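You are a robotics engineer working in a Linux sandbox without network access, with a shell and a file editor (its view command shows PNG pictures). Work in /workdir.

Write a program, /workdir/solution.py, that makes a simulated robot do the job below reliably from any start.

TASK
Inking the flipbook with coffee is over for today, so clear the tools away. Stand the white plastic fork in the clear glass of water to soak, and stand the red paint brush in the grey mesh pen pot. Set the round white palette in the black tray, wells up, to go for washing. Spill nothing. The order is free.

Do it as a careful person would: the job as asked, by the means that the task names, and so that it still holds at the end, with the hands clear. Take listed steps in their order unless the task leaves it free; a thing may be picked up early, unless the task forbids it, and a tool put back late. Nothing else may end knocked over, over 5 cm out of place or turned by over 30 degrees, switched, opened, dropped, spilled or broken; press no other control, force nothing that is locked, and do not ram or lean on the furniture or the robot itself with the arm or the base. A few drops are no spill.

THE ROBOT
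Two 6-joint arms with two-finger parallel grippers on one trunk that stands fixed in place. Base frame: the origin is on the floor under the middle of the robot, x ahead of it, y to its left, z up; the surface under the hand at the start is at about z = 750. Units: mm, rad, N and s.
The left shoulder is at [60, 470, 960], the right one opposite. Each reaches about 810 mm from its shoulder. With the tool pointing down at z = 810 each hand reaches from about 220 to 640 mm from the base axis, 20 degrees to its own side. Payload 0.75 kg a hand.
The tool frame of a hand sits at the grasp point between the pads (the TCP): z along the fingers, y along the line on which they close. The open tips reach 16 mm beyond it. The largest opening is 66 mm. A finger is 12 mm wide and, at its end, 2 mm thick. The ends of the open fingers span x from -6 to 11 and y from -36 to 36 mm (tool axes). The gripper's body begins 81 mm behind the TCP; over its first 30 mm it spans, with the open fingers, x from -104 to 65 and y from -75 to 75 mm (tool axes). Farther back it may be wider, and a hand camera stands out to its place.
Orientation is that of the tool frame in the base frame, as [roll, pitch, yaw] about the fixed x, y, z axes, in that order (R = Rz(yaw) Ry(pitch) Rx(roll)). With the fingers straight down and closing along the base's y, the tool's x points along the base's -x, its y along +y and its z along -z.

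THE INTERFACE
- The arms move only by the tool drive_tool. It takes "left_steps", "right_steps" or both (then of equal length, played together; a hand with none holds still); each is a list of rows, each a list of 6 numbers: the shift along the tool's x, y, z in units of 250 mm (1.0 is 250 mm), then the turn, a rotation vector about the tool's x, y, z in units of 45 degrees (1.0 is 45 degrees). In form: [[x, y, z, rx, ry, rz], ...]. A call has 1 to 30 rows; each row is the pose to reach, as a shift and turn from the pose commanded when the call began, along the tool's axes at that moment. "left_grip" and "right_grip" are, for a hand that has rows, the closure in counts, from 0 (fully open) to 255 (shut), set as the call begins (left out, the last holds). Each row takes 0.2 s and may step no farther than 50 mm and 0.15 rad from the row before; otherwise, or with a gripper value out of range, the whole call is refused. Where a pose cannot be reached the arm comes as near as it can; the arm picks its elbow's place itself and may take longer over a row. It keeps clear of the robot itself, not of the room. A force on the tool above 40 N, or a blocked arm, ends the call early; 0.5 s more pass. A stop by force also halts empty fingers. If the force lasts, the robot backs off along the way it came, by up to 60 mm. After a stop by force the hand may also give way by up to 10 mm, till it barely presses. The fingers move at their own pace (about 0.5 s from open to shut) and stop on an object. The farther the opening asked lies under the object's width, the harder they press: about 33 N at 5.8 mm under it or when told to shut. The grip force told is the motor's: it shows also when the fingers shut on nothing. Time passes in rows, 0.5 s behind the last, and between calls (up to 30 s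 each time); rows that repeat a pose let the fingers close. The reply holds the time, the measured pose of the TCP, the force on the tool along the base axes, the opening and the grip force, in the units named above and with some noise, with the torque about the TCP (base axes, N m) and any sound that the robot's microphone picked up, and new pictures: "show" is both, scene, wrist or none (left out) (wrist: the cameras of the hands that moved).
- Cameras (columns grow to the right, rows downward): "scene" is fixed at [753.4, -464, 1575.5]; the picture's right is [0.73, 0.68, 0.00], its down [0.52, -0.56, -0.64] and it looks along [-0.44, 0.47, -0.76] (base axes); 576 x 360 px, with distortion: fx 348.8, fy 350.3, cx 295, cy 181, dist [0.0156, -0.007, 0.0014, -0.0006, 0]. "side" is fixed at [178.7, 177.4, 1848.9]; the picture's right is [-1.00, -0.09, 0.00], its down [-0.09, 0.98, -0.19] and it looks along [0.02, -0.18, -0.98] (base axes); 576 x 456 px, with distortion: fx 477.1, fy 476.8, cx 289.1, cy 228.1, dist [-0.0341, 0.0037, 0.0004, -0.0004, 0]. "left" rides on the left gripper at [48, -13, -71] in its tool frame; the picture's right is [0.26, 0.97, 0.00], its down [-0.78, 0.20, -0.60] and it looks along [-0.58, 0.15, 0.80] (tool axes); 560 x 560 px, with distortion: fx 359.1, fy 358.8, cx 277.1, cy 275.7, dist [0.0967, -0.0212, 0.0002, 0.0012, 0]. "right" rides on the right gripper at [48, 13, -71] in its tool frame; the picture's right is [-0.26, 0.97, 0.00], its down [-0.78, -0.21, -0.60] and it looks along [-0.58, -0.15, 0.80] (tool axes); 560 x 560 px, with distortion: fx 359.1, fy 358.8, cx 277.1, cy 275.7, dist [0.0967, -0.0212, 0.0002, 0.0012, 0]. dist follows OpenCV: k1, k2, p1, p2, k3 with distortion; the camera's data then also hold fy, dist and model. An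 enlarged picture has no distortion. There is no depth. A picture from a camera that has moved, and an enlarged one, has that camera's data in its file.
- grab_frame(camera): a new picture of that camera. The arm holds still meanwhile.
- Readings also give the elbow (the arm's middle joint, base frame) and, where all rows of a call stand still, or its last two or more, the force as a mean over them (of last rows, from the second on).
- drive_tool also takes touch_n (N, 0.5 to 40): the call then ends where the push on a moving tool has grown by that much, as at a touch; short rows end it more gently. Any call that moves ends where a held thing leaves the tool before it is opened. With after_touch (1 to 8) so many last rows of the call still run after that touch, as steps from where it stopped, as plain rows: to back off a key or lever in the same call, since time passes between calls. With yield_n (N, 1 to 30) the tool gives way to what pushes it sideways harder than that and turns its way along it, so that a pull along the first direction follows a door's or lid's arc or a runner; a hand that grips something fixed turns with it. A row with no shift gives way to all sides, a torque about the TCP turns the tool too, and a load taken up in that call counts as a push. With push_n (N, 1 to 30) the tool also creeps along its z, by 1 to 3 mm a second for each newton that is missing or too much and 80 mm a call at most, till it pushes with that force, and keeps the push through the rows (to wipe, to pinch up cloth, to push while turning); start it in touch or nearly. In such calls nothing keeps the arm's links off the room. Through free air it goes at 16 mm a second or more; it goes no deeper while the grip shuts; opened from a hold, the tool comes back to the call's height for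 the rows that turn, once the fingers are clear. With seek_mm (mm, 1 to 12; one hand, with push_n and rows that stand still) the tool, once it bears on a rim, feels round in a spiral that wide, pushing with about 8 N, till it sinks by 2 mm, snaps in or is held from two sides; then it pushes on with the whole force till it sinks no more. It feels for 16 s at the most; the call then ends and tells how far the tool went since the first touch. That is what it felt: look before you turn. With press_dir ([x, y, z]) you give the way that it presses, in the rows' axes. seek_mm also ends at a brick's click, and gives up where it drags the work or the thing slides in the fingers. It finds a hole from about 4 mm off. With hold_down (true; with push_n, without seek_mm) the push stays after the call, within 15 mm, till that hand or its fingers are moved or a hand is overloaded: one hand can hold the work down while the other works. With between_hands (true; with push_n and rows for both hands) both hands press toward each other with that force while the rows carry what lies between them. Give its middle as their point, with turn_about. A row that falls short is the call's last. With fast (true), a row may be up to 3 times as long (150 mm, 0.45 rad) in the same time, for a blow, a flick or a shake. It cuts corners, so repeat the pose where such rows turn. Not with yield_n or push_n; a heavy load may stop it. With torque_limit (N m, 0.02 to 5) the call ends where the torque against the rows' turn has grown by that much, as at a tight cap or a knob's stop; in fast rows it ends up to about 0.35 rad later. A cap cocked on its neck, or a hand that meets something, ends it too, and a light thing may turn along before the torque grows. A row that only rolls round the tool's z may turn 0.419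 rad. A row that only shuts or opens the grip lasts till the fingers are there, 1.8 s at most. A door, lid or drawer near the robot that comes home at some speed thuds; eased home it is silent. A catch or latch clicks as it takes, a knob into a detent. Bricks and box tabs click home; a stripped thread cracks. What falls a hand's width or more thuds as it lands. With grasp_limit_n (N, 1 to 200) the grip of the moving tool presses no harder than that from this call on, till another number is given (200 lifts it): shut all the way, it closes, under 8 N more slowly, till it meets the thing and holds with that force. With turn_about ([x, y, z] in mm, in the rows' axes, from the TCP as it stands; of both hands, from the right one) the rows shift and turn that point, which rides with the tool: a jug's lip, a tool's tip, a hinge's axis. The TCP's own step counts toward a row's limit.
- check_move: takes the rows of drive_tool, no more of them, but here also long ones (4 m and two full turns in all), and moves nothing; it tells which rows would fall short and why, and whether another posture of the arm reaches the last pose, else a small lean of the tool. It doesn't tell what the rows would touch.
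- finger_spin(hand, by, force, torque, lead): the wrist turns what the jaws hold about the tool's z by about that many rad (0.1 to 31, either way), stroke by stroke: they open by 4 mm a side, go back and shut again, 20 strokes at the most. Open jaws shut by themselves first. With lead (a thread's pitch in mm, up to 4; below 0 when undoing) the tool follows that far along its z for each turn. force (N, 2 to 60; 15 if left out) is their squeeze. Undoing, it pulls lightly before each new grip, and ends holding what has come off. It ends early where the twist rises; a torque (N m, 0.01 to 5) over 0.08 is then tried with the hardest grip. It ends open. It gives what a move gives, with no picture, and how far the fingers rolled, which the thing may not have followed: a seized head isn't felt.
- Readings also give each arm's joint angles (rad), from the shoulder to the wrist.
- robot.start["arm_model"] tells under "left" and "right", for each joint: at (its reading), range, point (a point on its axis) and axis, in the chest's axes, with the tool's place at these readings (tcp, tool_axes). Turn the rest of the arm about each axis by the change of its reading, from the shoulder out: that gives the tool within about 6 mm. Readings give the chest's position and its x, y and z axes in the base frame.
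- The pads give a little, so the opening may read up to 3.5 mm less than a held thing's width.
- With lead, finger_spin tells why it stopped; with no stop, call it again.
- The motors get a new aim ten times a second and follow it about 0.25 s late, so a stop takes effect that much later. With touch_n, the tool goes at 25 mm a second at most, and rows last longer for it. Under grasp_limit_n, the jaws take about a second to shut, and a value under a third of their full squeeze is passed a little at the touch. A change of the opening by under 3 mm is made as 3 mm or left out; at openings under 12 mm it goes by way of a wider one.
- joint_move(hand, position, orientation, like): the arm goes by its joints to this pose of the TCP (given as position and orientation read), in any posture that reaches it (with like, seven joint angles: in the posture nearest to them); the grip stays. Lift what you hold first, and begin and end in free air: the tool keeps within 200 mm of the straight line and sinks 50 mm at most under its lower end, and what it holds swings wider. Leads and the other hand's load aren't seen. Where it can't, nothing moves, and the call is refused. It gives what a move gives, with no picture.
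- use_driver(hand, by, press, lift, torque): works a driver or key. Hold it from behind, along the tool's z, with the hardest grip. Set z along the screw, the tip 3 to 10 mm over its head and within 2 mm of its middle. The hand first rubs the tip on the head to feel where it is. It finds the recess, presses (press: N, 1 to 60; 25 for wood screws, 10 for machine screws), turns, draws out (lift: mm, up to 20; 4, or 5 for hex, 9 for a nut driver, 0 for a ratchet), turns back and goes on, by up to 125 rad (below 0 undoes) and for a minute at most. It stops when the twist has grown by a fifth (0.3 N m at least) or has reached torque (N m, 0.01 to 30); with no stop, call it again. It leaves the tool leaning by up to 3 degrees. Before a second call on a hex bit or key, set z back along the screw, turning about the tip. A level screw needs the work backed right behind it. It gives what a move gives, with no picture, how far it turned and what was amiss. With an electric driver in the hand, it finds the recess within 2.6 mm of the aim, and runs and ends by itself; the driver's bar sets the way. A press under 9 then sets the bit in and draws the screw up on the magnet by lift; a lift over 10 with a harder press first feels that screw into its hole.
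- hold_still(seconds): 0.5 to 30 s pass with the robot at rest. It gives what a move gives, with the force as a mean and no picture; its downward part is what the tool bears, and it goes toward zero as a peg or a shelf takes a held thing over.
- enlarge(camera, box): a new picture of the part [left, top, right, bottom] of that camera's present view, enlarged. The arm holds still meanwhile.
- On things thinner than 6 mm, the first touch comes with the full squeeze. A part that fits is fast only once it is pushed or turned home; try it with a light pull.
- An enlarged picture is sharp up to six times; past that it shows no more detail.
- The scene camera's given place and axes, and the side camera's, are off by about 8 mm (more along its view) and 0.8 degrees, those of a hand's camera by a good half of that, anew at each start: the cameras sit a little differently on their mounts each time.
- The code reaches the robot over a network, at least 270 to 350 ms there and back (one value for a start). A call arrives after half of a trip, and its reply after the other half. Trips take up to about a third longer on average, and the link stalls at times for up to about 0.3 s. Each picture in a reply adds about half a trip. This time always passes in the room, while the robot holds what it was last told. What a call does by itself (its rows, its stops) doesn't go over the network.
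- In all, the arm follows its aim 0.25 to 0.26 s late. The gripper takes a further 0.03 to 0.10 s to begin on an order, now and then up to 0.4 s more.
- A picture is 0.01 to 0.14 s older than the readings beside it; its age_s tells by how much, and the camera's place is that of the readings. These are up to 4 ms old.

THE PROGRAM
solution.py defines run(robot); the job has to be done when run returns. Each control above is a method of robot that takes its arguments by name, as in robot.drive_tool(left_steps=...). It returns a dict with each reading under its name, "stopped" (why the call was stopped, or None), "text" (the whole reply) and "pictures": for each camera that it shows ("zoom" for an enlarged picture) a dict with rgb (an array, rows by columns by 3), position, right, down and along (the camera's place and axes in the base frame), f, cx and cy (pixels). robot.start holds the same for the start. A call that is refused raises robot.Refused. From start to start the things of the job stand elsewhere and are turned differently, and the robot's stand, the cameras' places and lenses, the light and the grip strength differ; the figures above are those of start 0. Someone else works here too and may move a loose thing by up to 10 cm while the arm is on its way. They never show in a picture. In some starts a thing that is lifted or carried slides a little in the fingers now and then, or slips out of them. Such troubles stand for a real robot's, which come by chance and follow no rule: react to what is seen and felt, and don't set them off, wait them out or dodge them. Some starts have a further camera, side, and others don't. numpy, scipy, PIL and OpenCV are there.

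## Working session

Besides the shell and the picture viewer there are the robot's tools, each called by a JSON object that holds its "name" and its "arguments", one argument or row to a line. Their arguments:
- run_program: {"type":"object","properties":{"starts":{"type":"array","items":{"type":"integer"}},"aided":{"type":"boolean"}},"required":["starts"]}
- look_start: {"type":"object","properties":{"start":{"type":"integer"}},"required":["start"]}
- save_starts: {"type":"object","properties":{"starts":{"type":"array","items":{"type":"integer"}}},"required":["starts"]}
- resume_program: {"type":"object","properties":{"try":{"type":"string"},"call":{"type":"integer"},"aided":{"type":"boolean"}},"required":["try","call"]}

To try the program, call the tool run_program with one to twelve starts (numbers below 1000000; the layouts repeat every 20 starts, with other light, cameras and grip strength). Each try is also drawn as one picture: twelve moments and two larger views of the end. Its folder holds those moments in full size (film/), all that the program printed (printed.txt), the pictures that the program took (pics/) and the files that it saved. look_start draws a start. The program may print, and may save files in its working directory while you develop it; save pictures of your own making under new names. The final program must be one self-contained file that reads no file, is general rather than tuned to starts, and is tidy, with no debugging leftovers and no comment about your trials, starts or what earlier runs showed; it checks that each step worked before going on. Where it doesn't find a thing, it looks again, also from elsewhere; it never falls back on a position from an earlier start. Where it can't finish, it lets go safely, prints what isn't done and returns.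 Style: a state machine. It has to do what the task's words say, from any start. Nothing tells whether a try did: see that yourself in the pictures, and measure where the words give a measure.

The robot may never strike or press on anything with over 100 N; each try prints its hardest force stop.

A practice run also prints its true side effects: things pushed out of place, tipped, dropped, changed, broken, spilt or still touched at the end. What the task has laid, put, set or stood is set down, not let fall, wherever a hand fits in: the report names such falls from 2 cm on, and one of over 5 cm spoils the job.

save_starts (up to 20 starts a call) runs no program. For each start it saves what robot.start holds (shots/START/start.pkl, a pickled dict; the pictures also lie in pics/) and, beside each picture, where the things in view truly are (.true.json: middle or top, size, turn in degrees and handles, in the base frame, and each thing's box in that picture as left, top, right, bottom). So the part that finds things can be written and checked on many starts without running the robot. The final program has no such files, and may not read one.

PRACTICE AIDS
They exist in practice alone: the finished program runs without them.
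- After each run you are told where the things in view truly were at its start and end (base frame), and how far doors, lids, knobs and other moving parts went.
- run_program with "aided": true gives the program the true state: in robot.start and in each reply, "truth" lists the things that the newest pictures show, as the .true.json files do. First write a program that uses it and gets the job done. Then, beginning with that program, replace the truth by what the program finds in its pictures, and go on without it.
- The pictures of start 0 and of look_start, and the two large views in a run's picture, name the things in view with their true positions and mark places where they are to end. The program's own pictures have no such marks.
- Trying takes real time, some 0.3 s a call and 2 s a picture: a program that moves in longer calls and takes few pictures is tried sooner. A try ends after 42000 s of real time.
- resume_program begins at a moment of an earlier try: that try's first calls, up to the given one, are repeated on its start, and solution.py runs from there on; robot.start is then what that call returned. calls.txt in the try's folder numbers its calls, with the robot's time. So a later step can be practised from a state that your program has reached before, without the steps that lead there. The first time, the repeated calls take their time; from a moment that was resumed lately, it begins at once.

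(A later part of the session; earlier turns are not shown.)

```bash
cd /workdir && cat src/10_arm.py src/15_hand.py
```

```text
"""Clear the inking tools away: the fork into the glass, the brush into the pen pot, the palette into the tray.

Things are found by matching their outlines in the pictures, roughly from the room's cameras and then closely from a
hand's. Each is taken so that the same hold serves to put it away, or else is first laid where that is possible. The
state machine (class Job, at the end) checks each step by sight or feel, and looks again where one has failed.

Lengths are in mm and angles in rad, in the robot's base frame unless it says otherwise.
"""
from collections import namedtuple
from copy import copy

import cv2
import numpy as np
from scipy.optimize import least_squares
from scipy.spatial.transform import Rotation

TABLE = 750.0
UP = np.array([0.0, 0.0, 1.0])
SIDES = ("left", "right")
WIDE_OPEN = 66.0
EMPTY = 1.2  # fingers that shut farther than this hold nothing
LOOSE = 4.0  # a stick that is pinched thinner than this may swing between the pads


class Trouble(Exception):
    """A step did not go as planned."""


# ---------------------------------------------------------------- geometry

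def turn(vector):
    """Rotation matrix (or matrices) of a rotation vector."""
    vector = np.asarray(vector, float)
    return Rotation.from_rotvec(vector.reshape(-1, 3)).as_matrix().reshape(vector.shape + (3,))


def about(axis, angle):
    """Rotation about base axis 0, 1 or 2; the angle may be an array."""
    return turn(np.multiply.outer(angle, np.eye(3)[axis]))


def turn_vector(matrix):
    return Rotation.from_matrix(matrix).as_rotvec()


def heading(angle):
    return np.stack([np.cos(angle), np.sin(angle), np.zeros_like(angle)], -1)


def unit(vector):
    return vector / np.linalg.norm(vector, axis=-1, keepdims=True)


def combinations(*values):
    """Arrays that together run through every choice of one of each of these values."""
    return [mesh.ravel() for mesh in np.meshgrid(*values, indexing="ij")]


def grid(low, high, step):
    """Spots on the table between two corners."""
    return np.column_stack(combinations(np.arange(low[0], high[0], step), np.arange(low[1], high[1], step), TABLE))


def hand_axes(yaw, pitch=0.0, roll=0.0):
    """Tool axes with the camera facing `yaw` and the fingers swung from the vertical toward it by `pitch`."""
    return about(2, yaw) @ about(1, -pitch) @ about(0, roll) @ np.diag([-1.0, 1.0, -1.0])


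# ---------------------------------------------------------------- the arms

class Kinematics:
    """Closed-form kinematics of one arm, sized from the robot's own model."""

    FLANGE = np.array([[0.0, 0.0, 1.0], [0.0, 1.0, 0.0], [-1.0, 0.0, 0.0]])
    REACH = 580.0

    def __init__(self, start, side):
        model = start["arm_model"][side]
        points = np.array(model["point"])
        upper = points[3] - points[1]
        self.sign = 1.0 if side == "right" else -1.0
        self.shoulder = points[1] + start["chest position"]
        self.upper = np.linalg.norm(upper)
        self.fore = np.linalg.norm(points[5] - points[3])
        self.hand = np.linalg.norm(model["tcp"] - points[5])
        self.crook = np.arctan2(upper @ heading(self.sign * model["at"][0]), upper[2]) - model["at"][1]
        self.low, self.high = np.delete(model["range"], 2, 0).T + [[0.15], [-0.15]]
        self.low[3:5], self.high[3] = (-2.2, 0.3), 2.2
        self.offsets = np.zeros(6)

    def corrected(self, offsets, shift):
        """The same arm with its joints off their readings and its shoulder off its place by so much."""
        other = copy(self)
        other.offsets, other.shoulder = offsets, self.shoulder + shift
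        return other

    def links(self, q):
        """Elbow, wrist, TCP and tool axes for joint angles q."""
        q = np.moveaxis(q + self.offsets, -1, 0)
        waist = about(2, self.sign * q[0])
        elbow = self.shoulder + self.upper * (waist @ about(1, q[1] + self.crook))[..., 2]
        forearm = waist @ about(1, q[1] + q[2] - np.pi / 2)
        wrist = elbow + self.fore * forearm[..., 0]
        axes = forearm @ about(0, self.sign * q[3]) @ about(1, q[4]) @ about(0, self.sign * q[5]) @ self.FLANGE
        return elbow, wrist, wrist + self.hand * axes[..., 2], axes

    def pose(self, q):
        return self.links(q)[2:]

    def solve(self, place, axes):
        """Joint angles for a pose (or poses), and by how many rad they keep inside their limits."""
        wrist = place - self.hand * axes[..., 2] - self.shoulder
        axes = np.broadcast_to(axes, wrist.shape + (3,))
        span = np.linalg.norm(wrist, axis=-1)
        a, b, c = self.upper, self.fore, np.clip(span, 100.0, self.upper + self.fore - 1.0)
        waist = np.arctan2(wrist[..., 1], wrist[..., 0])
        shoulder = (np.arctan2(np.hypot(wrist[..., 0], wrist[..., 1]), wrist[..., 2])
                    - np.arccos((a * a + c * c - b * b) / (2 * a * c)) - self.crook)
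        elbow = np.arccos((c * c - a * a - b * b) / (2 * a * b)) + self.crook
        forearm = about(2, waist) @ about(1, shoulder + elbow - np.pi / 2)
        m = np.swapaxes(forearm, -1, -2) @ axes @ self.FLANGE.T
        q = np.stack([self.sign * waist, shoulder, elbow,
                      self.sign * np.arctan2(m[..., 1, 0], -m[..., 2, 0]),
                      np.arccos(np.clip(m[..., 0, 0], -1, 1)),
                      self.sign * np.arctan2(m[..., 0, 1], m[..., 0, 2])], -1) - self.offsets
        room = np.minimum(q - self.low, self.high - q).min(-1)
        return q, np.minimum(room, (self.REACH - span) / 100.0)


class Arm:
    """One arm: `model` is what its readings go by, `kin` what it truly does.

    Its commands lead each joint by that joint's friction and sag.
    """

    FRICTION = np.array([0.002, 0.018, 0.007, 0.003, 0.003, 0.003])
    FOREARM = np.array([[0, 0, -35], [25, 0, -20], [-25, 0, -20], [0, 25, -20], [0, -25, -20]])

    def __init__(self, robot, side):
        self.robot, self.side = robot, side
        self.model = self.kin = Kinematics(robot.start, side)
        self.sag = np.zeros(6)
        self.way = np.zeros(6)
        self.load = ()
        self.read(robot.start)
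        self.aim = self.read_pose

    def read(self, reply):
        self.read_pose = (np.array(reply[self.side + "_position"], float),
                          Rotation.from_euler("xyz", reply[self.side + "_orientation"]).as_matrix())
        self.q = self.model.solve(*self.read_pose)[0]
        self.width = reply[self.side + "_width"]

    @property
    def place(self):
        return self.kin.pose(self.q)[0]

    @property
    def axes(self):
        return self.kin.pose(self.q)[1]

    def solve(self, place, axes):
        return self.kin.solve(place, axes)

    def within_reach(self, place, axes):
        """The place, drawn toward the shoulder as far as the arm's length demands."""
        wrist = place - self.kin.hand * axes[..., 2] - self.kin.shoulder
        most = np.sqrt(np.maximum(self.kin.REACH ** 2 - wrist[..., 2:] ** 2, 0))
        excess = np.maximum(1 - most / np.linalg.norm(wrist[..., :2], axis=-1, keepdims=True), 0)
        return place - excess * wrist * [1, 1, 0]

    @property
    def outline(self):
        return self.hand(self.width, *self.load)

    def hand(self, opening, *load):
        """Points on the hand and on its load, in the tool frame."""
        return np.vstack(hand_parts(self.side, opening) + load)

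    def body(self, q, points):
        """These tool-frame points and the forearm's underside in the base frame, for joint angles q."""
        elbow, wrist = self.kin.links(q)[:2]
        forearm = np.linspace(wrist, elbow, 9, axis=-2)
        return np.concatenate([carried(points, *self.kin.pose(q))] + [forearm + side for side in self.FOREARM], -2)

    def off_sight(self, q, points, camera):
        """How far the arm keeps from a camera's lines of sight to a set of points, for each row of joint angles q."""
        elbow, wrist, place, axes = self.kin.links(q)
        joints = self.kin.shoulder, elbow, wrist, place - 100 * axes[..., 2]
        beads = np.hstack([np.linspace(start, end, 6, axis=1) for start, end in zip(joints, joints[1:])])
        offsets, rays = beads[:, None] - points[:, :, None], unit(camera - points)[:, :, None]
        ahead = np.maximum(np.sum(offsets * rays, -1, keepdims=True), 0)
        return np.linalg.norm(offsets - ahead * rays, axis=-1).min((1, 2)) - 70.0

    def send(self, poses, **options):
        """Command these poses, one a row."""
        for first in range(0, len(poses), 30):
            part = poses[first:first + 30]
            place, axes = self.aim
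            rows = [np.r_[axes.T @ (p - place) / 250.0, turn_vector(axes.T @ r) / (np.pi / 4)].tolist()
                    for p, r in part]
            reply = self.robot.drive_tool(**{self.side + "_steps": rows}, **options)
            self.read(reply)
            self.aim = part[-1]
            if reply["stopped"]:
                self.aim, self.way = self.read_pose, np.zeros(6)
                raise Trouble(f"the {self.side} arm stopped: {reply['stopped']}")

    def follow(self, path, free=True):
        """Go through these joint angles. In free air the lag that is left tells the sag."""
        poses, last = [], self.q
        for q in path:
            self.way, last = np.where(np.abs(q - last) > 3e-4, np.sign(q - last), self.way), q
            led = self.model.pose(q + self.sag + self.way * self.FRICTION)
            poses += self.rows_to(poses[-1] if poses else self.aim, led)
        self.send(poses + poses[-1:])
        if free:
            self.sag = np.clip(self.sag + path[-1] - self.q, -0.04, 0.04)

    @staticmethod
    def rows_to(start, end, step=45.0, swing=0.14):
        """Poses along the straight way from start to end, no farther apart than step and swing."""
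        shift, spin = end[0] - start[0], turn_vector(end[1] @ start[1].T)
        count = int(max(np.linalg.norm(shift) / step, np.linalg.norm(spin) / swing)) + 1
        return [(start[0] + shift * k / count, turn(spin * k / count) @ start[1]) for k in range(1, count + 1)]

    def glide(self, place, axes=None, step=15.0, free=True):
        """Go along a straight line."""
        poses = self.rows_to((self.place, self.axes), (place, self.axes if axes is None else axes), step, 0.08)
        self.follow([self.solve(*pose)[0] for pose in poses], free)

    def settle(self, place, axes, step=15.0):
        """Go along a straight line and trim what is left of the error."""
        for _ in range(3):
            self.glide(place, axes, step)
            if np.linalg.norm(self.place - place) < 2.0:
                return

    def swing(self, path, pace=0.11):
        """Go along a path of joint angles, easing in and out."""
        steps = np.abs(np.diff(path, axis=0))
        way = np.r_[0, np.maximum(np.linalg.norm(steps, axis=1), 2 * np.linalg.norm(steps[:, :3], axis=1)).cumsum()]
        if way[-1] > 0.02:
            stations = way[-1] * (1 - np.cos(np.linspace(0, np.pi, int(1.4 * way[-1] / pace) + 3)[1:])) / 2
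            self.follow(np.column_stack([np.interp(stations, way, joint) for joint in path.T]))

    def touch_down(self, place, axes, above=10.0, below=14.0):
        """Feel for a surface that should stop the TCP at this place. Returns how much higher it does, or None."""
        self.settle(place + (above + 7.0) * UP, axes, 6.0)
        self.glide(place + above * UP, axes, 4.0)
        rises = [np.inf, self.place[2] - place[2]]
        for height in np.arange(above - 3.0, -below - 1.0, -3.0):
            self.glide(place + height * UP, axes, free=False)
            rises.append(self.place[2] - place[2])
            if rises[-1] > height + (4.0 if rises[-3] - rises[-1] < 2.5 else 10.0):
                return rises[-1]
        return None

    def grip(self, opening):
        self.send([self.aim] * 4, **{self.side + "_grip": int(round(255 * (1 - opening / WIDE_OPEN)))})


def loft(*sections, step=14.0):
    """Points on the edges of a body that runs through rectangular sections (z, x from, x to, y from, y to)."""
    points = []
    for a, b in zip(sections, sections[1:]):
        for z, x0, x1, y0, y1 in np.linspace(a, b, int(abs(b[0] - a[0]) / step) + 2):
            xs, ys = (np.linspace(p, q, int(abs(q - p) / step) + 2) for p, q in ((x0, x1), (y0, y1)))
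            points += [(x, y, z) for x in xs for y in ys if x in xs[[0, -1]] or y in ys[[0, -1]]]
    return np.array(points)


# The hand in its tool frame; a finger's y counts from the face of its pad.
FINGER = loft((16, -1, 10, 0, 2), (-20, -13, 17, 3, 16), (-40, -24, 25, 5, 27), (-72, -20, 22, 7, 27))
FINGER_OUTLINE = np.array([(-12.5, 2.8, -20.0), (-1.0, 0.0, 16.0), (9.0, 0.2, 16.0), (16.7, 14.9, -20.0)])
CAMERA = loft((-70, 43, 60, 4, 25), (-82, 41, 66, 2, 27), (-94, 25, 62, 4, 25), step=26)
PALM = (loft((-78, -21, 21, -75, 75), (-108, -23, 23, -75, 75), step=19),
        loft((-100, -106, -72, -22, 22), (-145, -108, -30, -22, 22), step=26),
        loft((-106, -40, 35, -35, 35), (-230, -40, 35, -35, 35), step=40))


def hand_parts(side, opening):
    """The two fingers and the other parts of a hand, as points in its tool frame."""
    finger = FINGER + [0, opening / 2, 0]
    return (finger, finger * [1, -1, 1], CAMERA * [1, 1 if side == "right" else -1, 1]) + PALM


def carried(points, place, axes):
    """Tool-frame points in the base frame, for one pose or many."""
    return points @ np.swapaxes(axes, -1, -2) + place[..., None, :]


def tip_depth(pitch):
    """How far the fingertips reach below the TCP."""
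    return 16 * np.cos(pitch) + 10 * max(np.sin(pitch), 0.0)
```

```bash
cd /workdir && cat src/30_plan.py
```

```text
# ---------------------------------------------------------------- the desk and the plans

# Half the length; where to grip, from the lower end; the widths that a good grip reads; how far to open.
Stick = namedtuple("Stick", "half grips widths opening")
STICKS = {"fork": Stick(76.0, (122.0, 112.0, 130.0), (EMPTY, 16.0), 34.0),
          "brush": Stick(92.5, (124.0, 130.0, 118.0), (4.0, 9.0), 30.0)}
HOMES = {"fork": "glass", "brush": "pot", "palette": "tray"}
# Radius and height of the round things.
POSTS = {"pot": (42.0, 99.0), "glass": (41.0, 93.0), "jug": (33.0, 81.0), "palette": (80.0, 14.0)}
AREA = np.array([[200.0, -470.0], [740.0, 500.0]])
SPOTS = grid(*AREA, 20.0)
CUP_FLOOR = 8.0
TRAY_FLOOR = 4.0
TRAY_INSIDE = np.array([165.0, 120.0])
COMPASS = np.radians(np.arange(0.0, 360.0, 10.0))


class Desk:
    """Where the things are. A stick's yaw points to the end that goes down into its cup."""

    def __init__(self):
        self.places, self.yaws, self.standing = {}, {}, {}
        self.paper = np.zeros((0, 3))
        self.explored = False

    def solids(self):
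        """Everything as upright blocks around a line on the table: (name, one end, other end, radius, top)."""
        yield "platform", (-223, -900), (-223, 900), 400.0, TABLE + 84
        yield "wall", (1190, -900), (1190, 900), 400.0, 3000.0
        if not self.explored and len(self.places) < len(SHAPES):
            yield "whatever is not found yet", (450, -900), (450, 900), 400.0, TABLE + 100
        for name, place in self.places.items():
            along, across = heading(self.yaws[name]), heading(self.yaws[name] + np.pi / 2)
            if name in POSTS:
                yield name, place, place + 0.1 * along, POSTS[name][0], TABLE + POSTS[name][1]
            if name == "jug":
                yield name, place, place + 46 * along, 16.0, TABLE + 72
            if name in STICKS:
                yield name, place - STICKS[name].half * along, place + STICKS[name].half * along, 7.0, TABLE + 10
            if name == "tray":
                corners = place + (np.array([[1, 1], [1, -1], [-1, -1], [-1, 1]]) * (TRAY_INSIDE + 4)) @ [along, across]
                for start, end in zip(corners, np.roll(corners, 1, axis=0)):
                    yield name, start, end, 4.0, TABLE + 66
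        for name, (foot, top) in self.standing.items():
            points = np.linspace(foot, top, 6)[3:] + self.places[HOMES[name]]
            for start, end in zip(points, points[1:]):
                yield name, start, end, 16.0, end[2] + 6

    def outside_tray(self, points):
        """How far points lie outside the tray's inner walls, as seen from above."""
        if "tray" not in self.places:
            return np.full(points.shape[:-1], np.inf)
        return (np.abs((points - self.places["tray"]) @ about(2, self.yaws["tray"]))[..., :2] - TRAY_INSIDE).max(-1)

    def clearance(self, points, ignore=(), most=70.0):
        """How far a set of points (or each of many sets) keeps from the solids."""
        spots, heights = (points[..., 0] + 1j * points[..., 1]).astype(np.complex64), points[..., 2].astype(np.float32)
        lowest = heights.reshape(-1, heights.shape[-1]).min(0, initial=np.inf)
        clear = np.full(heights.shape[:-1], most)
        for name, start, end, radius, top in self.solids():
            low = lowest < top + most
            if name not in ignore and low.any():
                start, line = complex(*start[:2]), complex(*end[:2]) - complex(*start[:2])
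                along = (spots[..., low] - start) * (1 / line)
                out = np.abs(along - np.clip(along.real, 0, 1)) * abs(line) - radius
                over = heights[..., low] - float(top)
                gaps = np.where(np.minimum(out, over) > 0, np.hypot(out, over), np.maximum(out, over))
                clear = np.minimum(clear, gaps.min(-1))
        return clear


def cost_of(desk, arm, places, axes, points, ignore=(), margin=0.0, near=None):
    """What speaks against each pose: little room in the joints or around the points, and the way from `near`."""
    q, room = arm.solve(places, axes)
    cost, able = np.full(room.shape, np.inf), room > 0
    if able.any():
        clear = desk.clearance(arm.body(q[able], points), ignore) - margin
        cost[able] = np.where(clear > 1, np.exp((10 - np.maximum(clear, 0)) / 8), np.inf)
    way = 0.0 if near is None else 0.15 * np.linalg.norm(q - near, axis=-1)
    return cost + np.exp(-np.maximum(room, 0) / 0.1) + way


def cheapest(cost):
    return np.unravel_index(cost.argmin(), cost.shape)


class Hold:
    """A way to have a thing between the fingers; `points` outline it in the tool frame, `fault` is the hold's cost."""

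    def __init__(self, name, pitch, opening, widths, points, fault):
        self.name, self.pitch, self.points, self.fault = name, pitch, points, fault
        self.opening, self.widths = opening, widths

    def at_thing(self, desk, twist):
        return self.on_table(desk.places[self.name], desk.yaws[self.name], twist)

    def pick(self, desk, arm):
        """The cost of the best way to take the thing, and the hand's twist against the thing for it."""
        places, axes = self.at_thing(desk, self.TWISTS)
        cost = cost_of(desk, arm, places, axes, arm.hand(self.opening), [self.name]) + self.TWIST_COSTS + self.fault
        cost[arm.solve(places + 35 * UP, axes)[1] < -0.08] = np.inf
        return cost.min(), self.TWISTS[cost.argmin()]

    def costs(self, desk, arm, middles, near=None):
        """The cost of having the thing in hand on the table, for each place of its middle and each yaw."""
        places, axes = self.on_table(middles[:, None], COMPASS)
        cost = cost_of(desk, arm, places, axes, arm.hand(self.opening, self.points), [self.name], 3.0, near)
        return np.where(arm.solve(places + 35 * UP, axes)[1] < -0.08, np.inf, cost)


class StickHold(Hold):
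    """A stick between the pads, with a length ahead of the camera: of its lower end, or of its upper if reversed.

    It lies level when the hand's pitch is `slant`: the pitch that it was taken with, unless it has swung since.
    """

    TWISTS = np.radians([0.0, -8.0, 8.0, -15.0, 15.0])
    TWIST_COSTS = 14 * np.abs(TWISTS)
    LIFT = 0.0

    def __init__(self, name, pitch, length, reverse=0.0, swing=0.0):
        stick = STICKS[name]
        self.length, self.reverse, self.slant = length, reverse, pitch + swing
        self.way = self.pointing(self.slant)
        self.pad = np.array([4.5, 0.0, (tip_depth(pitch) - 3.5 - 4.5 * np.sin(pitch)) / np.cos(pitch)])
        self.tip = self.pad + length * self.way
        fault = (np.degrees(pitch) - 14) ** 2 / 700 + min(abs(length - stick.grips[0]) / 25, 0.6)
        widths = stick.widths if length in stick.grips and not reverse else (EMPTY, 24.0)
        points = np.linspace(self.tip, self.tip - 2 * stick.half * self.way, 13)
        super().__init__(name, pitch, stick.opening, widths, points, fault)

    @staticmethod
    def pointing(slant):
        """The way from the pads to the end that is ahead, in the tool frame."""
        return np.stack([-np.cos(slant), np.zeros_like(slant), np.sin(slant)], -1)

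    def swung(self, angle):
        return StickHold(self.name, self.pitch, self.length, self.reverse, self.slant + angle - self.pitch)

    def sweep(self):
        """Points on the stick wherever its weight may swing it to."""
        return np.vstack([self.swung(angle).points for angle in np.radians([0, 20, 40, 60])])

    def on_table(self, place, yaw, twist=0.0):
        """The hand's pose with the stick lying at this place and yaw, and the fingertips on the table."""
        axes = hand_axes(yaw + self.reverse + twist, self.pitch)
        pad = place + (STICKS[self.name].half - self.length) * heading(yaw + self.reverse)
        return (pad - axes @ self.pad) * [1, 1, 0] + (TABLE + tip_depth(self.pitch)) * UP, axes

    def in_cup(self, cup, yaw, lean):
        """The hand's pose with the stick leaning through the middle of the cup, its tip on the floor."""
        axes = hand_axes(yaw, self.slant + lean - np.pi / 2)
        tip = cup + 46 * np.tan(lean)[:, None] * heading(yaw) + CUP_FLOOR * UP
        return tip - axes @ self.tip, axes

    @staticmethod
    def way_out(axes):
        """The move that takes the open fingers off a stick in its cup."""
        return 12 * UP - 45 * axes[..., 2]

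    def at_rest(self, yaw):
        """Foot and top of the stick, from the middle of its cup's base, once it has sunk against the rim."""
        foot = 30 * heading(yaw) + CUP_FLOOR * UP
        return foot, foot + 2 * STICKS[self.name].half * unit(88 * UP - 66 * heading(yaw))

    def on_show(self, desk, arm, view, glare, avoid):
        """The best pose in which the stick hangs side-on to a view's camera and before little glare; or None.

        Places near those to avoid cost more.
        """
        *places, yaws = combinations(np.arange(280.0, 481.0, 40.0), np.arange(-280.0, 241.0, 40.0),
                                     (TABLE + 190, TABLE + 270), np.radians(np.arange(0.0, 360.0, 15.0)))
        places, axes = np.column_stack(places), hand_axes(yaws, self.slant - np.radians(72))
        cost = cost_of(desk, arm, places, axes, arm.outline, (), 15.0, arm.solve(*self.drop(desk, arm, arm.q)[1])[0])
        ways = self.pointing(self.slant + np.radians([0.0, 20.0, 40.0]))
        points = carried(self.pad + np.vstack(np.linspace(20 * ways, self.length * ways, 5)), places, axes)
        side_on = np.abs(np.sum(unit(view.position - places) * axes[..., 1], -1))
        room = arm.off_sight(arm.solve(places, axes)[0], points, view.position)
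        cost += np.exp((0.45 - side_on) / 0.12) + np.exp(-room / 12)
        cost += 6 * np.nan_to_num(view.sample(glare, points), nan=3.0).mean(1)
        cost += np.linalg.norm(places - desk.places[HOMES[self.name]], axis=1) / 500
        for place in avoid:
            cost += 4 * np.exp(-np.linalg.norm(places - place, axis=1) / 70)
        return (places[cost.argmin()], axes[cost.argmin()]) if np.isfinite(cost.min()) else None

    def drop(self, desk, arm, near=None, loose=False):
        """The cost of the best way to stand the stick in its cup, and the hand's pose for it.

        Steep is best, above all for a loose stick: it then goes in even if it has swung to hang straight down.
        """
        cup = HOMES[self.name]
        yaws, leans = combinations(COMPASS, np.radians([12, 18] if loose else [18, 25]))
        places, axes = self.in_cup(desk.places[cup], yaws, leans)
        cost = cost_of(desk, arm, places, axes, arm.hand(self.opening), [self.name], 3.0, near) + 4 * (leans - leans[0])
        for shift in (60 * UP, 125 * UP, self.way_out(axes)):
            cost += cost_of(desk, arm, places + shift, axes, arm.hand(self.opening), [self.name]) / 3
        tops = desk.places[cup] + np.array([self.at_rest(yaw)[1] for yaw in yaws])
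        for other in {"glass", "pot"} & set(desk.places) - {cup}:
            cost += np.exp((60 - np.linalg.norm((tops - desk.places[other])[:, :2], axis=1)) / 35)
        cost += np.exp(-np.maximum(desk.outside_tray(tops), -20) / 35) / 2
        return cost.min(), (places[cost.argmin()], axes[cost.argmin()])


class PaletteHold(Hold):
    """The palette's ring of wells between the fingers, with its middle to one side of the tool."""

    RING = 59.0
    TWISTS = COMPASS
    TWIST_COSTS = 0.0
    LIFT = 3.0

    def __init__(self, pitch, side, cant=0.0):
        self.frame = about(0, cant) @ hand_axes(0.0, pitch)
        self.middle = np.array([12 * np.sin(pitch) - 5 * np.cos(pitch), self.RING * side + 10 * np.sin(cant),
                                -tip_depth(pitch) - 33 * abs(np.sin(cant))])
        flat = np.vstack([80 * heading(COMPASS), 40 * heading(COMPASS[::3])]) + self.middle + 3 * UP
        fault = (np.degrees(pitch) / 40) ** 2 + 12 * abs(cant)
        super().__init__("palette", pitch, WIDE_OPEN, (35.0, 47.0), flat @ self.frame, fault)

    def on_table(self, place, yaw, twist=0.0):
        """The hand's pose with the palette's middle at this place, and the fingertips on the table."""
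        spin = about(2, yaw + twist)
        return place - spin @ self.middle, spin @ self.frame

    def drop(self, desk, arm, near=None):
        """The cost of the best way to set the palette in the tray, and the hand's pose for it."""
        offsets = np.array([(along, across, 0.0) for along in (-50, -25, 0, 25, 50) for across in (-14, 0, 14)])
        middles = desk.places["tray"] + offsets @ about(2, desk.yaws["tray"]).T
        cost = self.costs(desk, arm, middles, near)
        places, axes = self.on_table(middles[:, None], COMPASS)
        cost[arm.solve(places + 110 * UP, axes)[1] < -0.12] = np.inf
        spot, yaw = cheapest(cost)
        return cost.min(), (places[spot, yaw] + TRAY_FLOOR * UP, axes[yaw])


Plan = namedtuple("Plan", "cost arm hold twist relay")
NO_PLAN = Plan(25.0, None, None, None, False)


def holds(name, relay=False):
    """The holds from which a thing can be put in its place; for a relay, all by which it can be lifted."""
    if name == "palette":
        return [PaletteHold(pitch, side, cant) for cant in np.radians([0, -6, 6])
                for pitch in np.radians([22, -20, 30, 37, 12, 0, -12, -28]) for side in (-1, 1)]
    if relay:
        return [StickHold(name, pitch, length, reverse) for pitch in np.radians([-36, -24, -12, 0, 12, 24, 36])
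                for length in (115.0, 90.0, 65.0, 45.0) for reverse in (0.0, np.pi)]
    return [StickHold(name, pitch, length) for pitch in np.radians([-20, -12, -4, 4, 12, 20, 28, 36])
            for length in STICKS[name].grips]


def picks(desk, arms, name, relay=False):
    """All ways to take a thing, the cheapest first, each with its joint angles."""
    ways = []
    for arm in arms:
        for hold in holds(name, relay):
            cost, twist = hold.pick(desk, arm)
            if np.isfinite(cost):
                ways.append((Plan(cost, arm, hold, twist, relay), arm.solve(*hold.at_thing(desk, twist))[0]))
    return sorted(ways, key=lambda way: way[0].cost)


def onward_costs(desk, arms, name, origin):
    """Free spots on the table, and the cost of bringing a thing there from an origin and on to its place."""
    spots = grid((270.0, -330.0), (640.0, 220.0), 28.0)
    need = 85.0 if name == "palette" else 45.0
    spots = spots[(desk.clearance(spots[:, None], [name], need) >= need) & (desk.outside_tray(spots) > 0)]
    onward = np.full((len(spots), len(COMPASS)), NO_PLAN.cost)
    usual = holds(name)[:16] if name == "palette" else [StickHold(name, np.radians(16), STICKS[name].grips[0])]
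    for arm in arms:
        for hold in usual:
            drop = hold.drop(desk, arm)[0] + hold.fault
            if drop < 6.0:
                onward = np.minimum(onward, hold.costs(desk, arm, spots) + drop)
    if name == "palette":
        onward = onward.min(1, keepdims=True)
    on_paper = np.linalg.norm(spots[:, None] - desk.paper, axis=-1).min(1, initial=np.inf) < 105.0
    return spots, onward + (np.linalg.norm(spots - origin, axis=1) / 300 + 4.0 * on_paper)[:, None]


def set_aside(desk, arm, hold, spots, onward, near):
    """The cost of the best way to lay a held thing on the table again, and the hand's pose for it."""
    cost = hold.costs(desk, arm, spots, near) + onward
    if not cost.size:
        return np.inf, None
    spot, yaw = cheapest(cost)
    return cost.min(), hold.on_table(spots[spot], COMPASS[yaw])


def plan_job(desk, arms, name):
    """The best plan for a thing: straight to its place, or else by way of a spot where it is easier to take."""
    best = NO_PLAN
    for plan, q in picks(desk, arms, name):
        if plan.cost < best.cost:
            best = min(best, plan._replace(cost=plan.cost + plan.hold.drop(desk, plan.arm, q)[0]), key=lambda p: p.cost)
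    if best.cost > 5.0:
        spots, onward = onward_costs(desk, arms, name, desk.places[name])
        for plan, q in picks(desk, arms, name, relay=True)[:8]:
            cost = plan.cost + 1.5 + set_aside(desk, plan.arm, plan.hold, spots, onward, q)[0]
            best = min(best, plan._replace(cost=cost), key=lambda p: p.cost)
    return best


def route(desk, arm, place, axes, level=False):
    """Three paths of joint angles to a pose: up, across and down, no higher than needed.

    With `level`, the hand turns only about the vertical.
    """
    def upright(start, axes, height):
        places = np.linspace(start, np.append(start[:2], max(start[2], height)), 6)
        return arm.solve(np.vstack([start, arm.within_reach(places[1:], axes)]), axes)[0]

    for height in np.arange(min(arm.place[2], place[2]), 1100.0, 20.0).tolist() + [1100.0]:
        up, down = upright(arm.place, arm.axes, height), upright(place, axes, height)[::-1]
        across = np.linspace(up[-1], down[0], 40)
        if level:
            places, frames = arm.kin.pose(across)
            spins = frames @ axes.T
            frames = about(2, np.arctan2(spins[:, 1, 0] - spins[:, 0, 1], spins[:, 0, 0] + spins[:, 1, 1])) @ axes
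            places[:, 2] = np.linspace(places[0, 2], places[-1, 2], len(places))
            across = arm.solve(arm.within_reach(places, frames), frames)[0]
        body = arm.body(across, arm.outline)
        if min(desk.clearance(body).min(), body[..., 2].min() - TABLE) > 24.0:
            break
    return up, across, down


def viewpoint(desk, arm, target, sight, distance, near, avoid=()):
    """The cost of the best pose with the target on a line of sight (origin and way in the tool frame), and that pose.

    Poses like those to avoid cost more.
    """
    axes = hand_axes(*combinations(COMPASS[::2], np.radians(np.arange(-60, 41, 12)), np.radians([-30, -15, 0, 15, 30])))
    axes = axes[(axes @ sight[1])[:, 2] < -0.55]
    rays = axes @ sight[1]
    places = target - distance * rays - axes @ sight[0]
    cost = cost_of(desk, arm, places, axes, arm.outline, (), 25.0, near) + 12 * (1 + rays[:, 2])
    for place, frame in avoid:
        cost += 3 * np.exp(-np.linalg.norm(places - place, axis=1) / 90)
        cost += 4 * np.exp(-np.linalg.norm(axes - frame, axis=(1, 2)) / 1.3)
    cost[places[:, 2] > 1100.0] = np.inf
    return cost.min(), (places[cost.argmin()], axes[cost.argmin()])
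```

```bash
cd /workdir && cat src/50_job.py
```

```text
# ---------------------------------------------------------------- the job

class Job:
    """The state machine. Each state is a method that returns the next one."""

    ATTEMPTS = 12  # for each thing
    MISHAPS = 40  # in all
    HOVER = 32.0  # the height from which the hand feels its way down

    def __init__(self, robot):
        self.arms = [Arm(robot, side) for side in SIDES]
        self.desk = Desk()
        self.eyes = Eyes(robot, self.arms, self.desk)
        self.done, self.unchecked = set(), set()
        self.attempts = dict.fromkeys(HOMES, 0)
        self.looks = {name: [] for name in SHAPES}
        self.arm = self.arms[1]
        self.plan = self.goal = self.origin = None
        self.calibrated = False
        self.failed = []

    def run(self):
        state = self.survey
        while state and len(self.failed) < self.MISHAPS + 8:
            try:
                state = state()
            except Exception as trouble:  # whatever it was, the hand has to be made safe
                print(f"In '{state.__name__}': {trouble}.")
                self.failed.append(state)
                state = self.recover
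        self.report()

    # ------------------------------------------------------------ states

    def survey(self):
        """Get the arms out of the way and look over the whole table."""
        self.park(*self.arms)
        views = self.eyes.fixed()
        self.eyes.update(views, self.lying())
        self.eyes.find_paper(views)
        return self.choose if self.calibrated else self.calibrate

    def calibrate(self):
        """Learn where each hand's camera sits, and by the palette's outline how far each arm is off its readings."""
        for arm in self.arms:
            for yaw in (0.0, -0.4, 0.4):
                self.travel(arm, np.array([310.0, 0.9 * arm.kin.shoulder[1], 1080.0]), hand_axes(yaw, np.radians(50)))
                if self.eyes.set_mount(arm):
                    break
        for _ in range(3):
            sights = [sight for arm in self.arms[::-1] for sight in self.palette_sights(arm)]
            if not sights:
                break
            errors, middle, misfit = fit_errors(sights, self.desk.places["palette"][:2])
            if misfit < 4.0:
                for arm, own in zip(self.arms, errors):
                    arm.kin, self.eyes.mounts[arm] = corrected(arm.model, self.eyes.mounts[arm], own)
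                self.desk.places["palette"] = np.append(middle, TABLE)
                break
        self.calibrated = True
        return self.choose

    def choose(self):
        """Make sure of where everything is, then take on the easiest of the open jobs."""
        if self.unsure():
            return self.search
        self.desk.explored = True
        if {"palette", "tray"} <= self.eyes.sure and self.in_tray():
            self.done.add("palette")
        names = [name for name in self.open_jobs() if {name, HOMES[name]} <= self.eyes.sure]
        if not names:
            return self.review if self.unchecked else self.finish
        plans = {name: plan_job(self.desk, self.arms, name) for name in names}
        name = min(plans, key=lambda name: plans[name].cost - 1.5 * isinstance(plans[name].hold, PaletteHold))
        self.attempts[name] += 1
        if plans[name].hold is None:
            self.attempts[name] += 3
            self.eyes.sure -= {name, HOMES[name]}
            return self.choose
        self.plan = plans[name]
        return self.approach

    def search(self):
        """Look for a thing: where it is thought to be, all over from the room's cameras, and where little was seen."""
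        name = self.unsure()[0]
        looks = self.looks[name]
        if len(looks) % 4 == 1:
            self.survey()
        if name in self.desk.places and (not looks or len(looks) % 2):
            self.look(self.arms, self.desk.places[name], 380.0 if name == "tray" else 290.0, looks)
        else:
            self.look(self.arms, self.eyes.hiding_place(name), 380.0, looks)
        if name in STICKS and name not in self.eyes.sure and len(looks) == 2 and self.in_place(name):
            self.done.add(name)
        for other in self.eyes.sure | self.done:
            self.looks[other].clear()
        return self.choose

    def approach(self):
        """Look at the thing from above, then come down to just over it and line up."""
        arm, hold, name = self.plan.arm, self.plan.hold, self.plan.hold.name
        before = self.desk.places[name]
        near = arm.solve(*hold.at_thing(self.desk, self.plan.twist))[0]
        if name not in self.look([arm], before, 250.0, [], near)[1]:
            self.eyes.sure.discard(name)
        cost, twist = hold.pick(self.desk, arm)
        if self.unsure() or np.linalg.norm(self.desk.places[name] - before) > 12.0 or not np.isfinite(cost):
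            return self.choose
        arm.grip(hold.opening)
        place, axes = hold.at_thing(self.desk, twist)
        self.travel(arm, arm.within_reach(place + 75 * UP, axes), axes)
        for _ in range(4):
            if not self.eyes.pinpoint(name, self.eyes.wrist(arm), 34.0 if self.plan.relay else 20.0):
                raise Trouble(f"the {name} is not under the hand")
            place, axes = hold.at_thing(self.desk, twist)
            if np.linalg.norm(place + self.HOVER * UP - arm.place) < 8.0:
                break
            arm.glide(arm.within_reach(np.append(place[:2], arm.place[2]), axes), axes)
            arm.settle(place + self.HOVER * UP, axes, 10.0)
        self.goal = place, axes
        return self.grasp

    def grasp(self):
        """Feel for the table, shut the fingers and lift."""
        arm, hold = self.plan.arm, self.plan.hold
        place, axes = self.goal
        self.unchecked = set(self.done)
        rise = arm.touch_down(place, axes)
        if rise is None or hold.name == "palette" and rise > 9.0:
            raise Trouble("the fingers did not come down on the table")
        arm.glide(place + (rise + hold.LIFT) * UP, axes, free=False)
        arm.grip(0.0)
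        self.check_grip()
        arm.load, self.origin = (hold.points,), self.desk.places.pop(hold.name)
        arm.glide(place + self.HOVER * UP, axes, 5.0)
        self.check_grip()
        if self.plan.relay:
            return self.lay_aside
        return self.carry_palette if hold.name == "palette" else self.gauge

    def gauge(self):
        """Show the stick upright to the scene camera, and allow for any swing between the pads till none is left."""
        arm, hold, tried = self.plan.arm, self.plan.hold, []
        arm.load = (hold.sweep(),)
        while len(tried) < 4 and (pose := hold.on_show(self.desk, arm, *self.eyes.backdrop(arm), tried)):
            tried.append(pose[0])
            self.travel(arm, *pose)
            self.check_grip()
            swing = self.eyes.swing(arm, hold)
            if swing is None:
                continue
            if abs(swing) < np.radians(8):
                break
            hold = hold.swung(swing)
            if arm.width < LOOSE:
                break
        self.plan, arm.load = self.plan._replace(hold=hold), (hold.points,)
        return self.carry_stick

    def carry_stick(self):
        """Bring the stick over its cup, and make sure that the cup is still there."""
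        arm, hold, cup = self.plan.arm, self.plan.hold, HOMES[self.plan.hold.name]
        loose = arm.width < LOOSE
        cost, (place, axes) = hold.drop(self.desk, arm, arm.q, loose)
        if not np.isfinite(cost):
            raise Trouble(f"found no way into the {cup}")
        self.travel(arm, place + 120 * UP, axes)
        arm.settle(place + 120 * UP, axes)
        self.check_grip()
        if arm.width < LOOSE and not loose:
            return self.gauge
        self.goal = place, axes
        return self.stand if self.eyes.unmoved(cup, 160.0) else self.find_cup

    def find_cup(self):
        """Look for the cup again, with the stick in hand."""
        arm, cup = self.plan.arm, HOMES[self.plan.hold.name]
        if len(self.looks[cup]) > 3:
            raise Trouble(f"the {cup} is not where it was")
        self.look([arm], self.desk.places[cup] + 50 * UP, 280.0, self.looks[cup])
        return self.gauge if cup in self.eyes.sure else self.find_cup

    def stand(self):
        """Lower the stick until it stands on the cup's floor, let go and draw back."""
        arm, hold, cup = self.plan.arm, self.plan.hold, HOMES[self.plan.hold.name]
        place, axes = self.goal
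        arm.glide(place + 25 * UP, axes, 8.0)
        if not self.eyes.unmoved(cup, 160.0):
            arm.glide(place + 120 * UP, axes, 8.0)
            return self.find_cup
        place = place + (arm.touch_down(place, axes, 13.0, 2.0) or 0.0) * UP
        arm.glide(place, axes, free=False)
        arm.grip(hold.opening)
        arm.load = ()
        self.desk.standing[hold.name] = hold.at_rest(np.arctan2(-axes[0, 1], axes[1, 1]))
        arm.glide(place + hold.way_out(axes), axes, 8.0)
        return self.check

    def carry_palette(self):
        """Bring the palette over the tray, level all the way, and make sure that the tray is still there."""
        arm, hold = self.plan.arm, self.plan.hold
        cost, (place, axes) = hold.drop(self.desk, arm, arm.q)
        if not np.isfinite(cost):
            raise Trouble("found no way into the tray")
        self.travel(arm, arm.within_reach(place + 95 * UP, axes), axes)
        self.check_grip()
        if not self.eyes.unmoved("tray", 290.0):
            raise Trouble("the tray is not under the hand")
        self.goal = place, axes
        return self.set_down

    def lay_aside(self):
        """Carry what is in the hand to the free spot from which its job is easiest."""
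        arm, hold = self.plan.arm, self.plan.hold
        cost, pose = set_aside(self.desk, arm, hold, *onward_costs(self.desk, self.arms, hold.name, self.origin), arm.q)
        back = hold.on_table(self.origin, self.desk.yaws[hold.name], self.plan.twist)
        self.goal = pose if np.isfinite(cost) else back
        self.travel(arm, self.goal[0] + self.HOVER * UP, self.goal[1])
        return self.set_down

    def set_down(self):
        """Lower what is in the hand until it rests, let go and lift the hand."""
        arm, hold = self.plan.arm, self.plan.hold
        place, axes = self.goal
        place = place + hold.LIFT * UP
        place = place + (arm.touch_down(place, axes) or 0.0) * UP
        arm.glide(place, axes, free=False)
        self.release()
        arm.glide(place + self.HOVER * UP, axes, 6.0)
        return self.check if hold.name == "palette" and self.in_tray() else self.choose

    def check(self):
        """See whether the thing has ended up where it belongs."""
        name = self.plan.hold.name
        if self.in_place(name):
            self.done.add(name)
        else:
            print(f"The {name} is not in the {HOMES[name]}.")
        return self.choose

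    def review(self):
        """See whether what was put away earlier is still in its place."""
        name = self.unchecked.pop()
        if not self.in_place(name):
            self.done.discard(name)
        return self.choose

    def recover(self):
        """Lay down what is still held; else open the hand and lift it clear."""
        arm = self.arm
        stuck = self.failed[-1] == self.set_down or self.failed[-3:] == [self.lay_aside] * 3
        if arm.load and arm.width > EMPTY and not stuck:
            return self.lay_aside
        if arm.load:
            self.release()
            self.eyes.lose(self.plan.hold.name)
        elif self.failed[-1] in (self.approach, self.grasp):
            arm.grip(self.plan.hold.opening)
            self.eyes.lose(self.plan.hold.name)
        if arm.place[2] < TABLE + 60:
            arm.glide(arm.within_reach(arm.place + 35 * UP, arm.axes), step=8.0)
        return self.choose if self.calibrated else self.survey

    def finish(self):
        self.park(*self.arms)

    # ------------------------------------------------------------ helpers

    def open_jobs(self):
        return [name for name in HOMES
                if name not in self.done and self.attempts[name] < self.ATTEMPTS and len(self.failed) < self.MISHAPS]

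    def lying(self):
        """The things that should be on the table or in the tray."""
        held = [self.plan.hold.name] if self.arm.load else []
        return [name for name in SHAPES if name not in held and name not in self.desk.standing]

    def unsure(self):
        """What has to be looked for before the work goes on."""
        jobs = self.open_jobs()
        needed = jobs + [HOMES[job] for job in jobs]
        limits = {name: 20 if name in needed else 2 if name in self.desk.places else 8 for name in SHAPES}
        return [name for name in SHAPES
                if jobs and name not in self.eyes.sure | self.done and len(self.looks[name]) < limits[name]]

    def check_grip(self):
        low, high = self.plan.hold.widths
        if not low < self.plan.arm.width < high:
            raise Trouble(f"the {self.plan.hold.name} is not held well")

    def release(self):
        """Open the hand, and note where what it held should be now."""
        arm, hold = self.plan.arm, self.plan.hold
        arm.grip(hold.opening)
        points = carried(hold.points, arm.place, arm.axes)
        self.desk.places[hold.name] = np.append(points[:, :2].mean(0), TABLE)
        if hold.name in STICKS:
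            self.desk.yaws[hold.name] = np.arctan2(*(points[0] - points[-1])[1::-1]) + hold.reverse
        self.eyes.sure.discard(hold.name)
        arm.load = ()

    def travel(self, arm, place, axes):
        self.arm = arm
        for path in route(self.desk, arm, place, axes, level=bool(arm.load) and self.plan.hold.name == "palette"):
            arm.swing(path, 0.08 if arm.load else 0.11)

    def park(self, *arms):
        for arm in arms:
            place = np.array([260.0, arm.kin.shoulder[1], 1080.0])
            if np.linalg.norm(arm.place - place) > 30.0:
                self.travel(arm, place, hand_axes(0.0))

    def aim(self, arms, target, distance, looks, near=None):
        """Bring the camera of the best suited of these arms to bear on a target; its pose is added to `looks`."""
        arm = self.arm if self.arm in arms else arms[0]
        for distance in distance * np.array([1.0, 1.2, 0.85, 1.5]):
            poses = {arm: viewpoint(self.desk, arm, target, self.eyes.sight(arm), distance,
                                    arm.q if near is None else near, looks) for arm in arms}
            best = min(poses, key=lambda arm: poses[arm][0])
            if np.isfinite(poses[best][0]):
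                arm = best
                self.park(*(other for other in self.arms if other is not arm))
                self.travel(arm, *poses[arm][1])
                break
        if not arm.load and arm.width < WIDE_OPEN - 5:
            arm.grip(WIDE_OPEN)
        looks.append((arm.place, arm.axes))
        return arm

    def look(self, arms, target, distance, looks, near=None):
        """Look at a spot from a hand. Returns the view and what it showed well."""
        arm = self.aim(arms, target, distance, looks, near)
        view = self.eyes.wrist(arm)
        return view, self.eyes.update({arm.side: view}, self.lying())

    def palette_sights(self, arm):
        """Four views of the palette from this hand, turned differently each time."""
        sights, looks = [], []
        while len(sights) < 4 and len(looks) < (8 if sights else 18):
            known = "palette" in self.desk.places and (sights or len(looks) < 3 or len(looks) % 2)
            self.aim([arm], self.desk.places["palette"] if known else self.eyes.hiding_place("palette"), 320.0, looks)
            view = self.eyes.wrist(arm)
            for sight in SHAPES["palette"].search(view, *AREA)[:1]:
                outline = palette_outline(view, np.array([sight.x, sight.y]))
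                if sight.match > 0.7 * SHAPES["palette"].least:
                    self.desk.places["palette"], self.desk.yaws["palette"] = np.array([sight.x, sight.y, TABLE]), 0.0
                    if len(outline) > 70:
                        sights.append((arm, arm.q, view.seen_from(arm), outline))
        return sights

    def in_tray(self):
        return self.desk.outside_tray(self.desk.places["palette"]) < -65.0

    def in_place(self, name):
        """Whether a thing is seen where it belongs, looking up to three times from different sides."""
        home, looks = HOMES[name], []
        while len(looks) < 3 and home in self.desk.places:
            target = self.desk.places[name] if name == "palette" else self.desk.places[home] + 50 * UP
            view, seen = self.look(self.arms, target, 270.0, looks)
            if name in STICKS and home in seen and (line := self.eyes.standing(name, view)):
                self.desk.standing[name] = line
                self.desk.places.pop(name, None)
                return True
            if name in seen:
                return name == "palette" and self.in_tray()
        self.desk.standing.pop(name, None)
        self.eyes.lose(name)
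        return False

    def report(self):
        for name, home in HOMES.items():
            if name in self.done:
                print(f"The {name} is in the {home}.")
            else:
                print(f"Not done: the {name} is not in the {home}.")


def run(robot):
    Job(robot).run()
```

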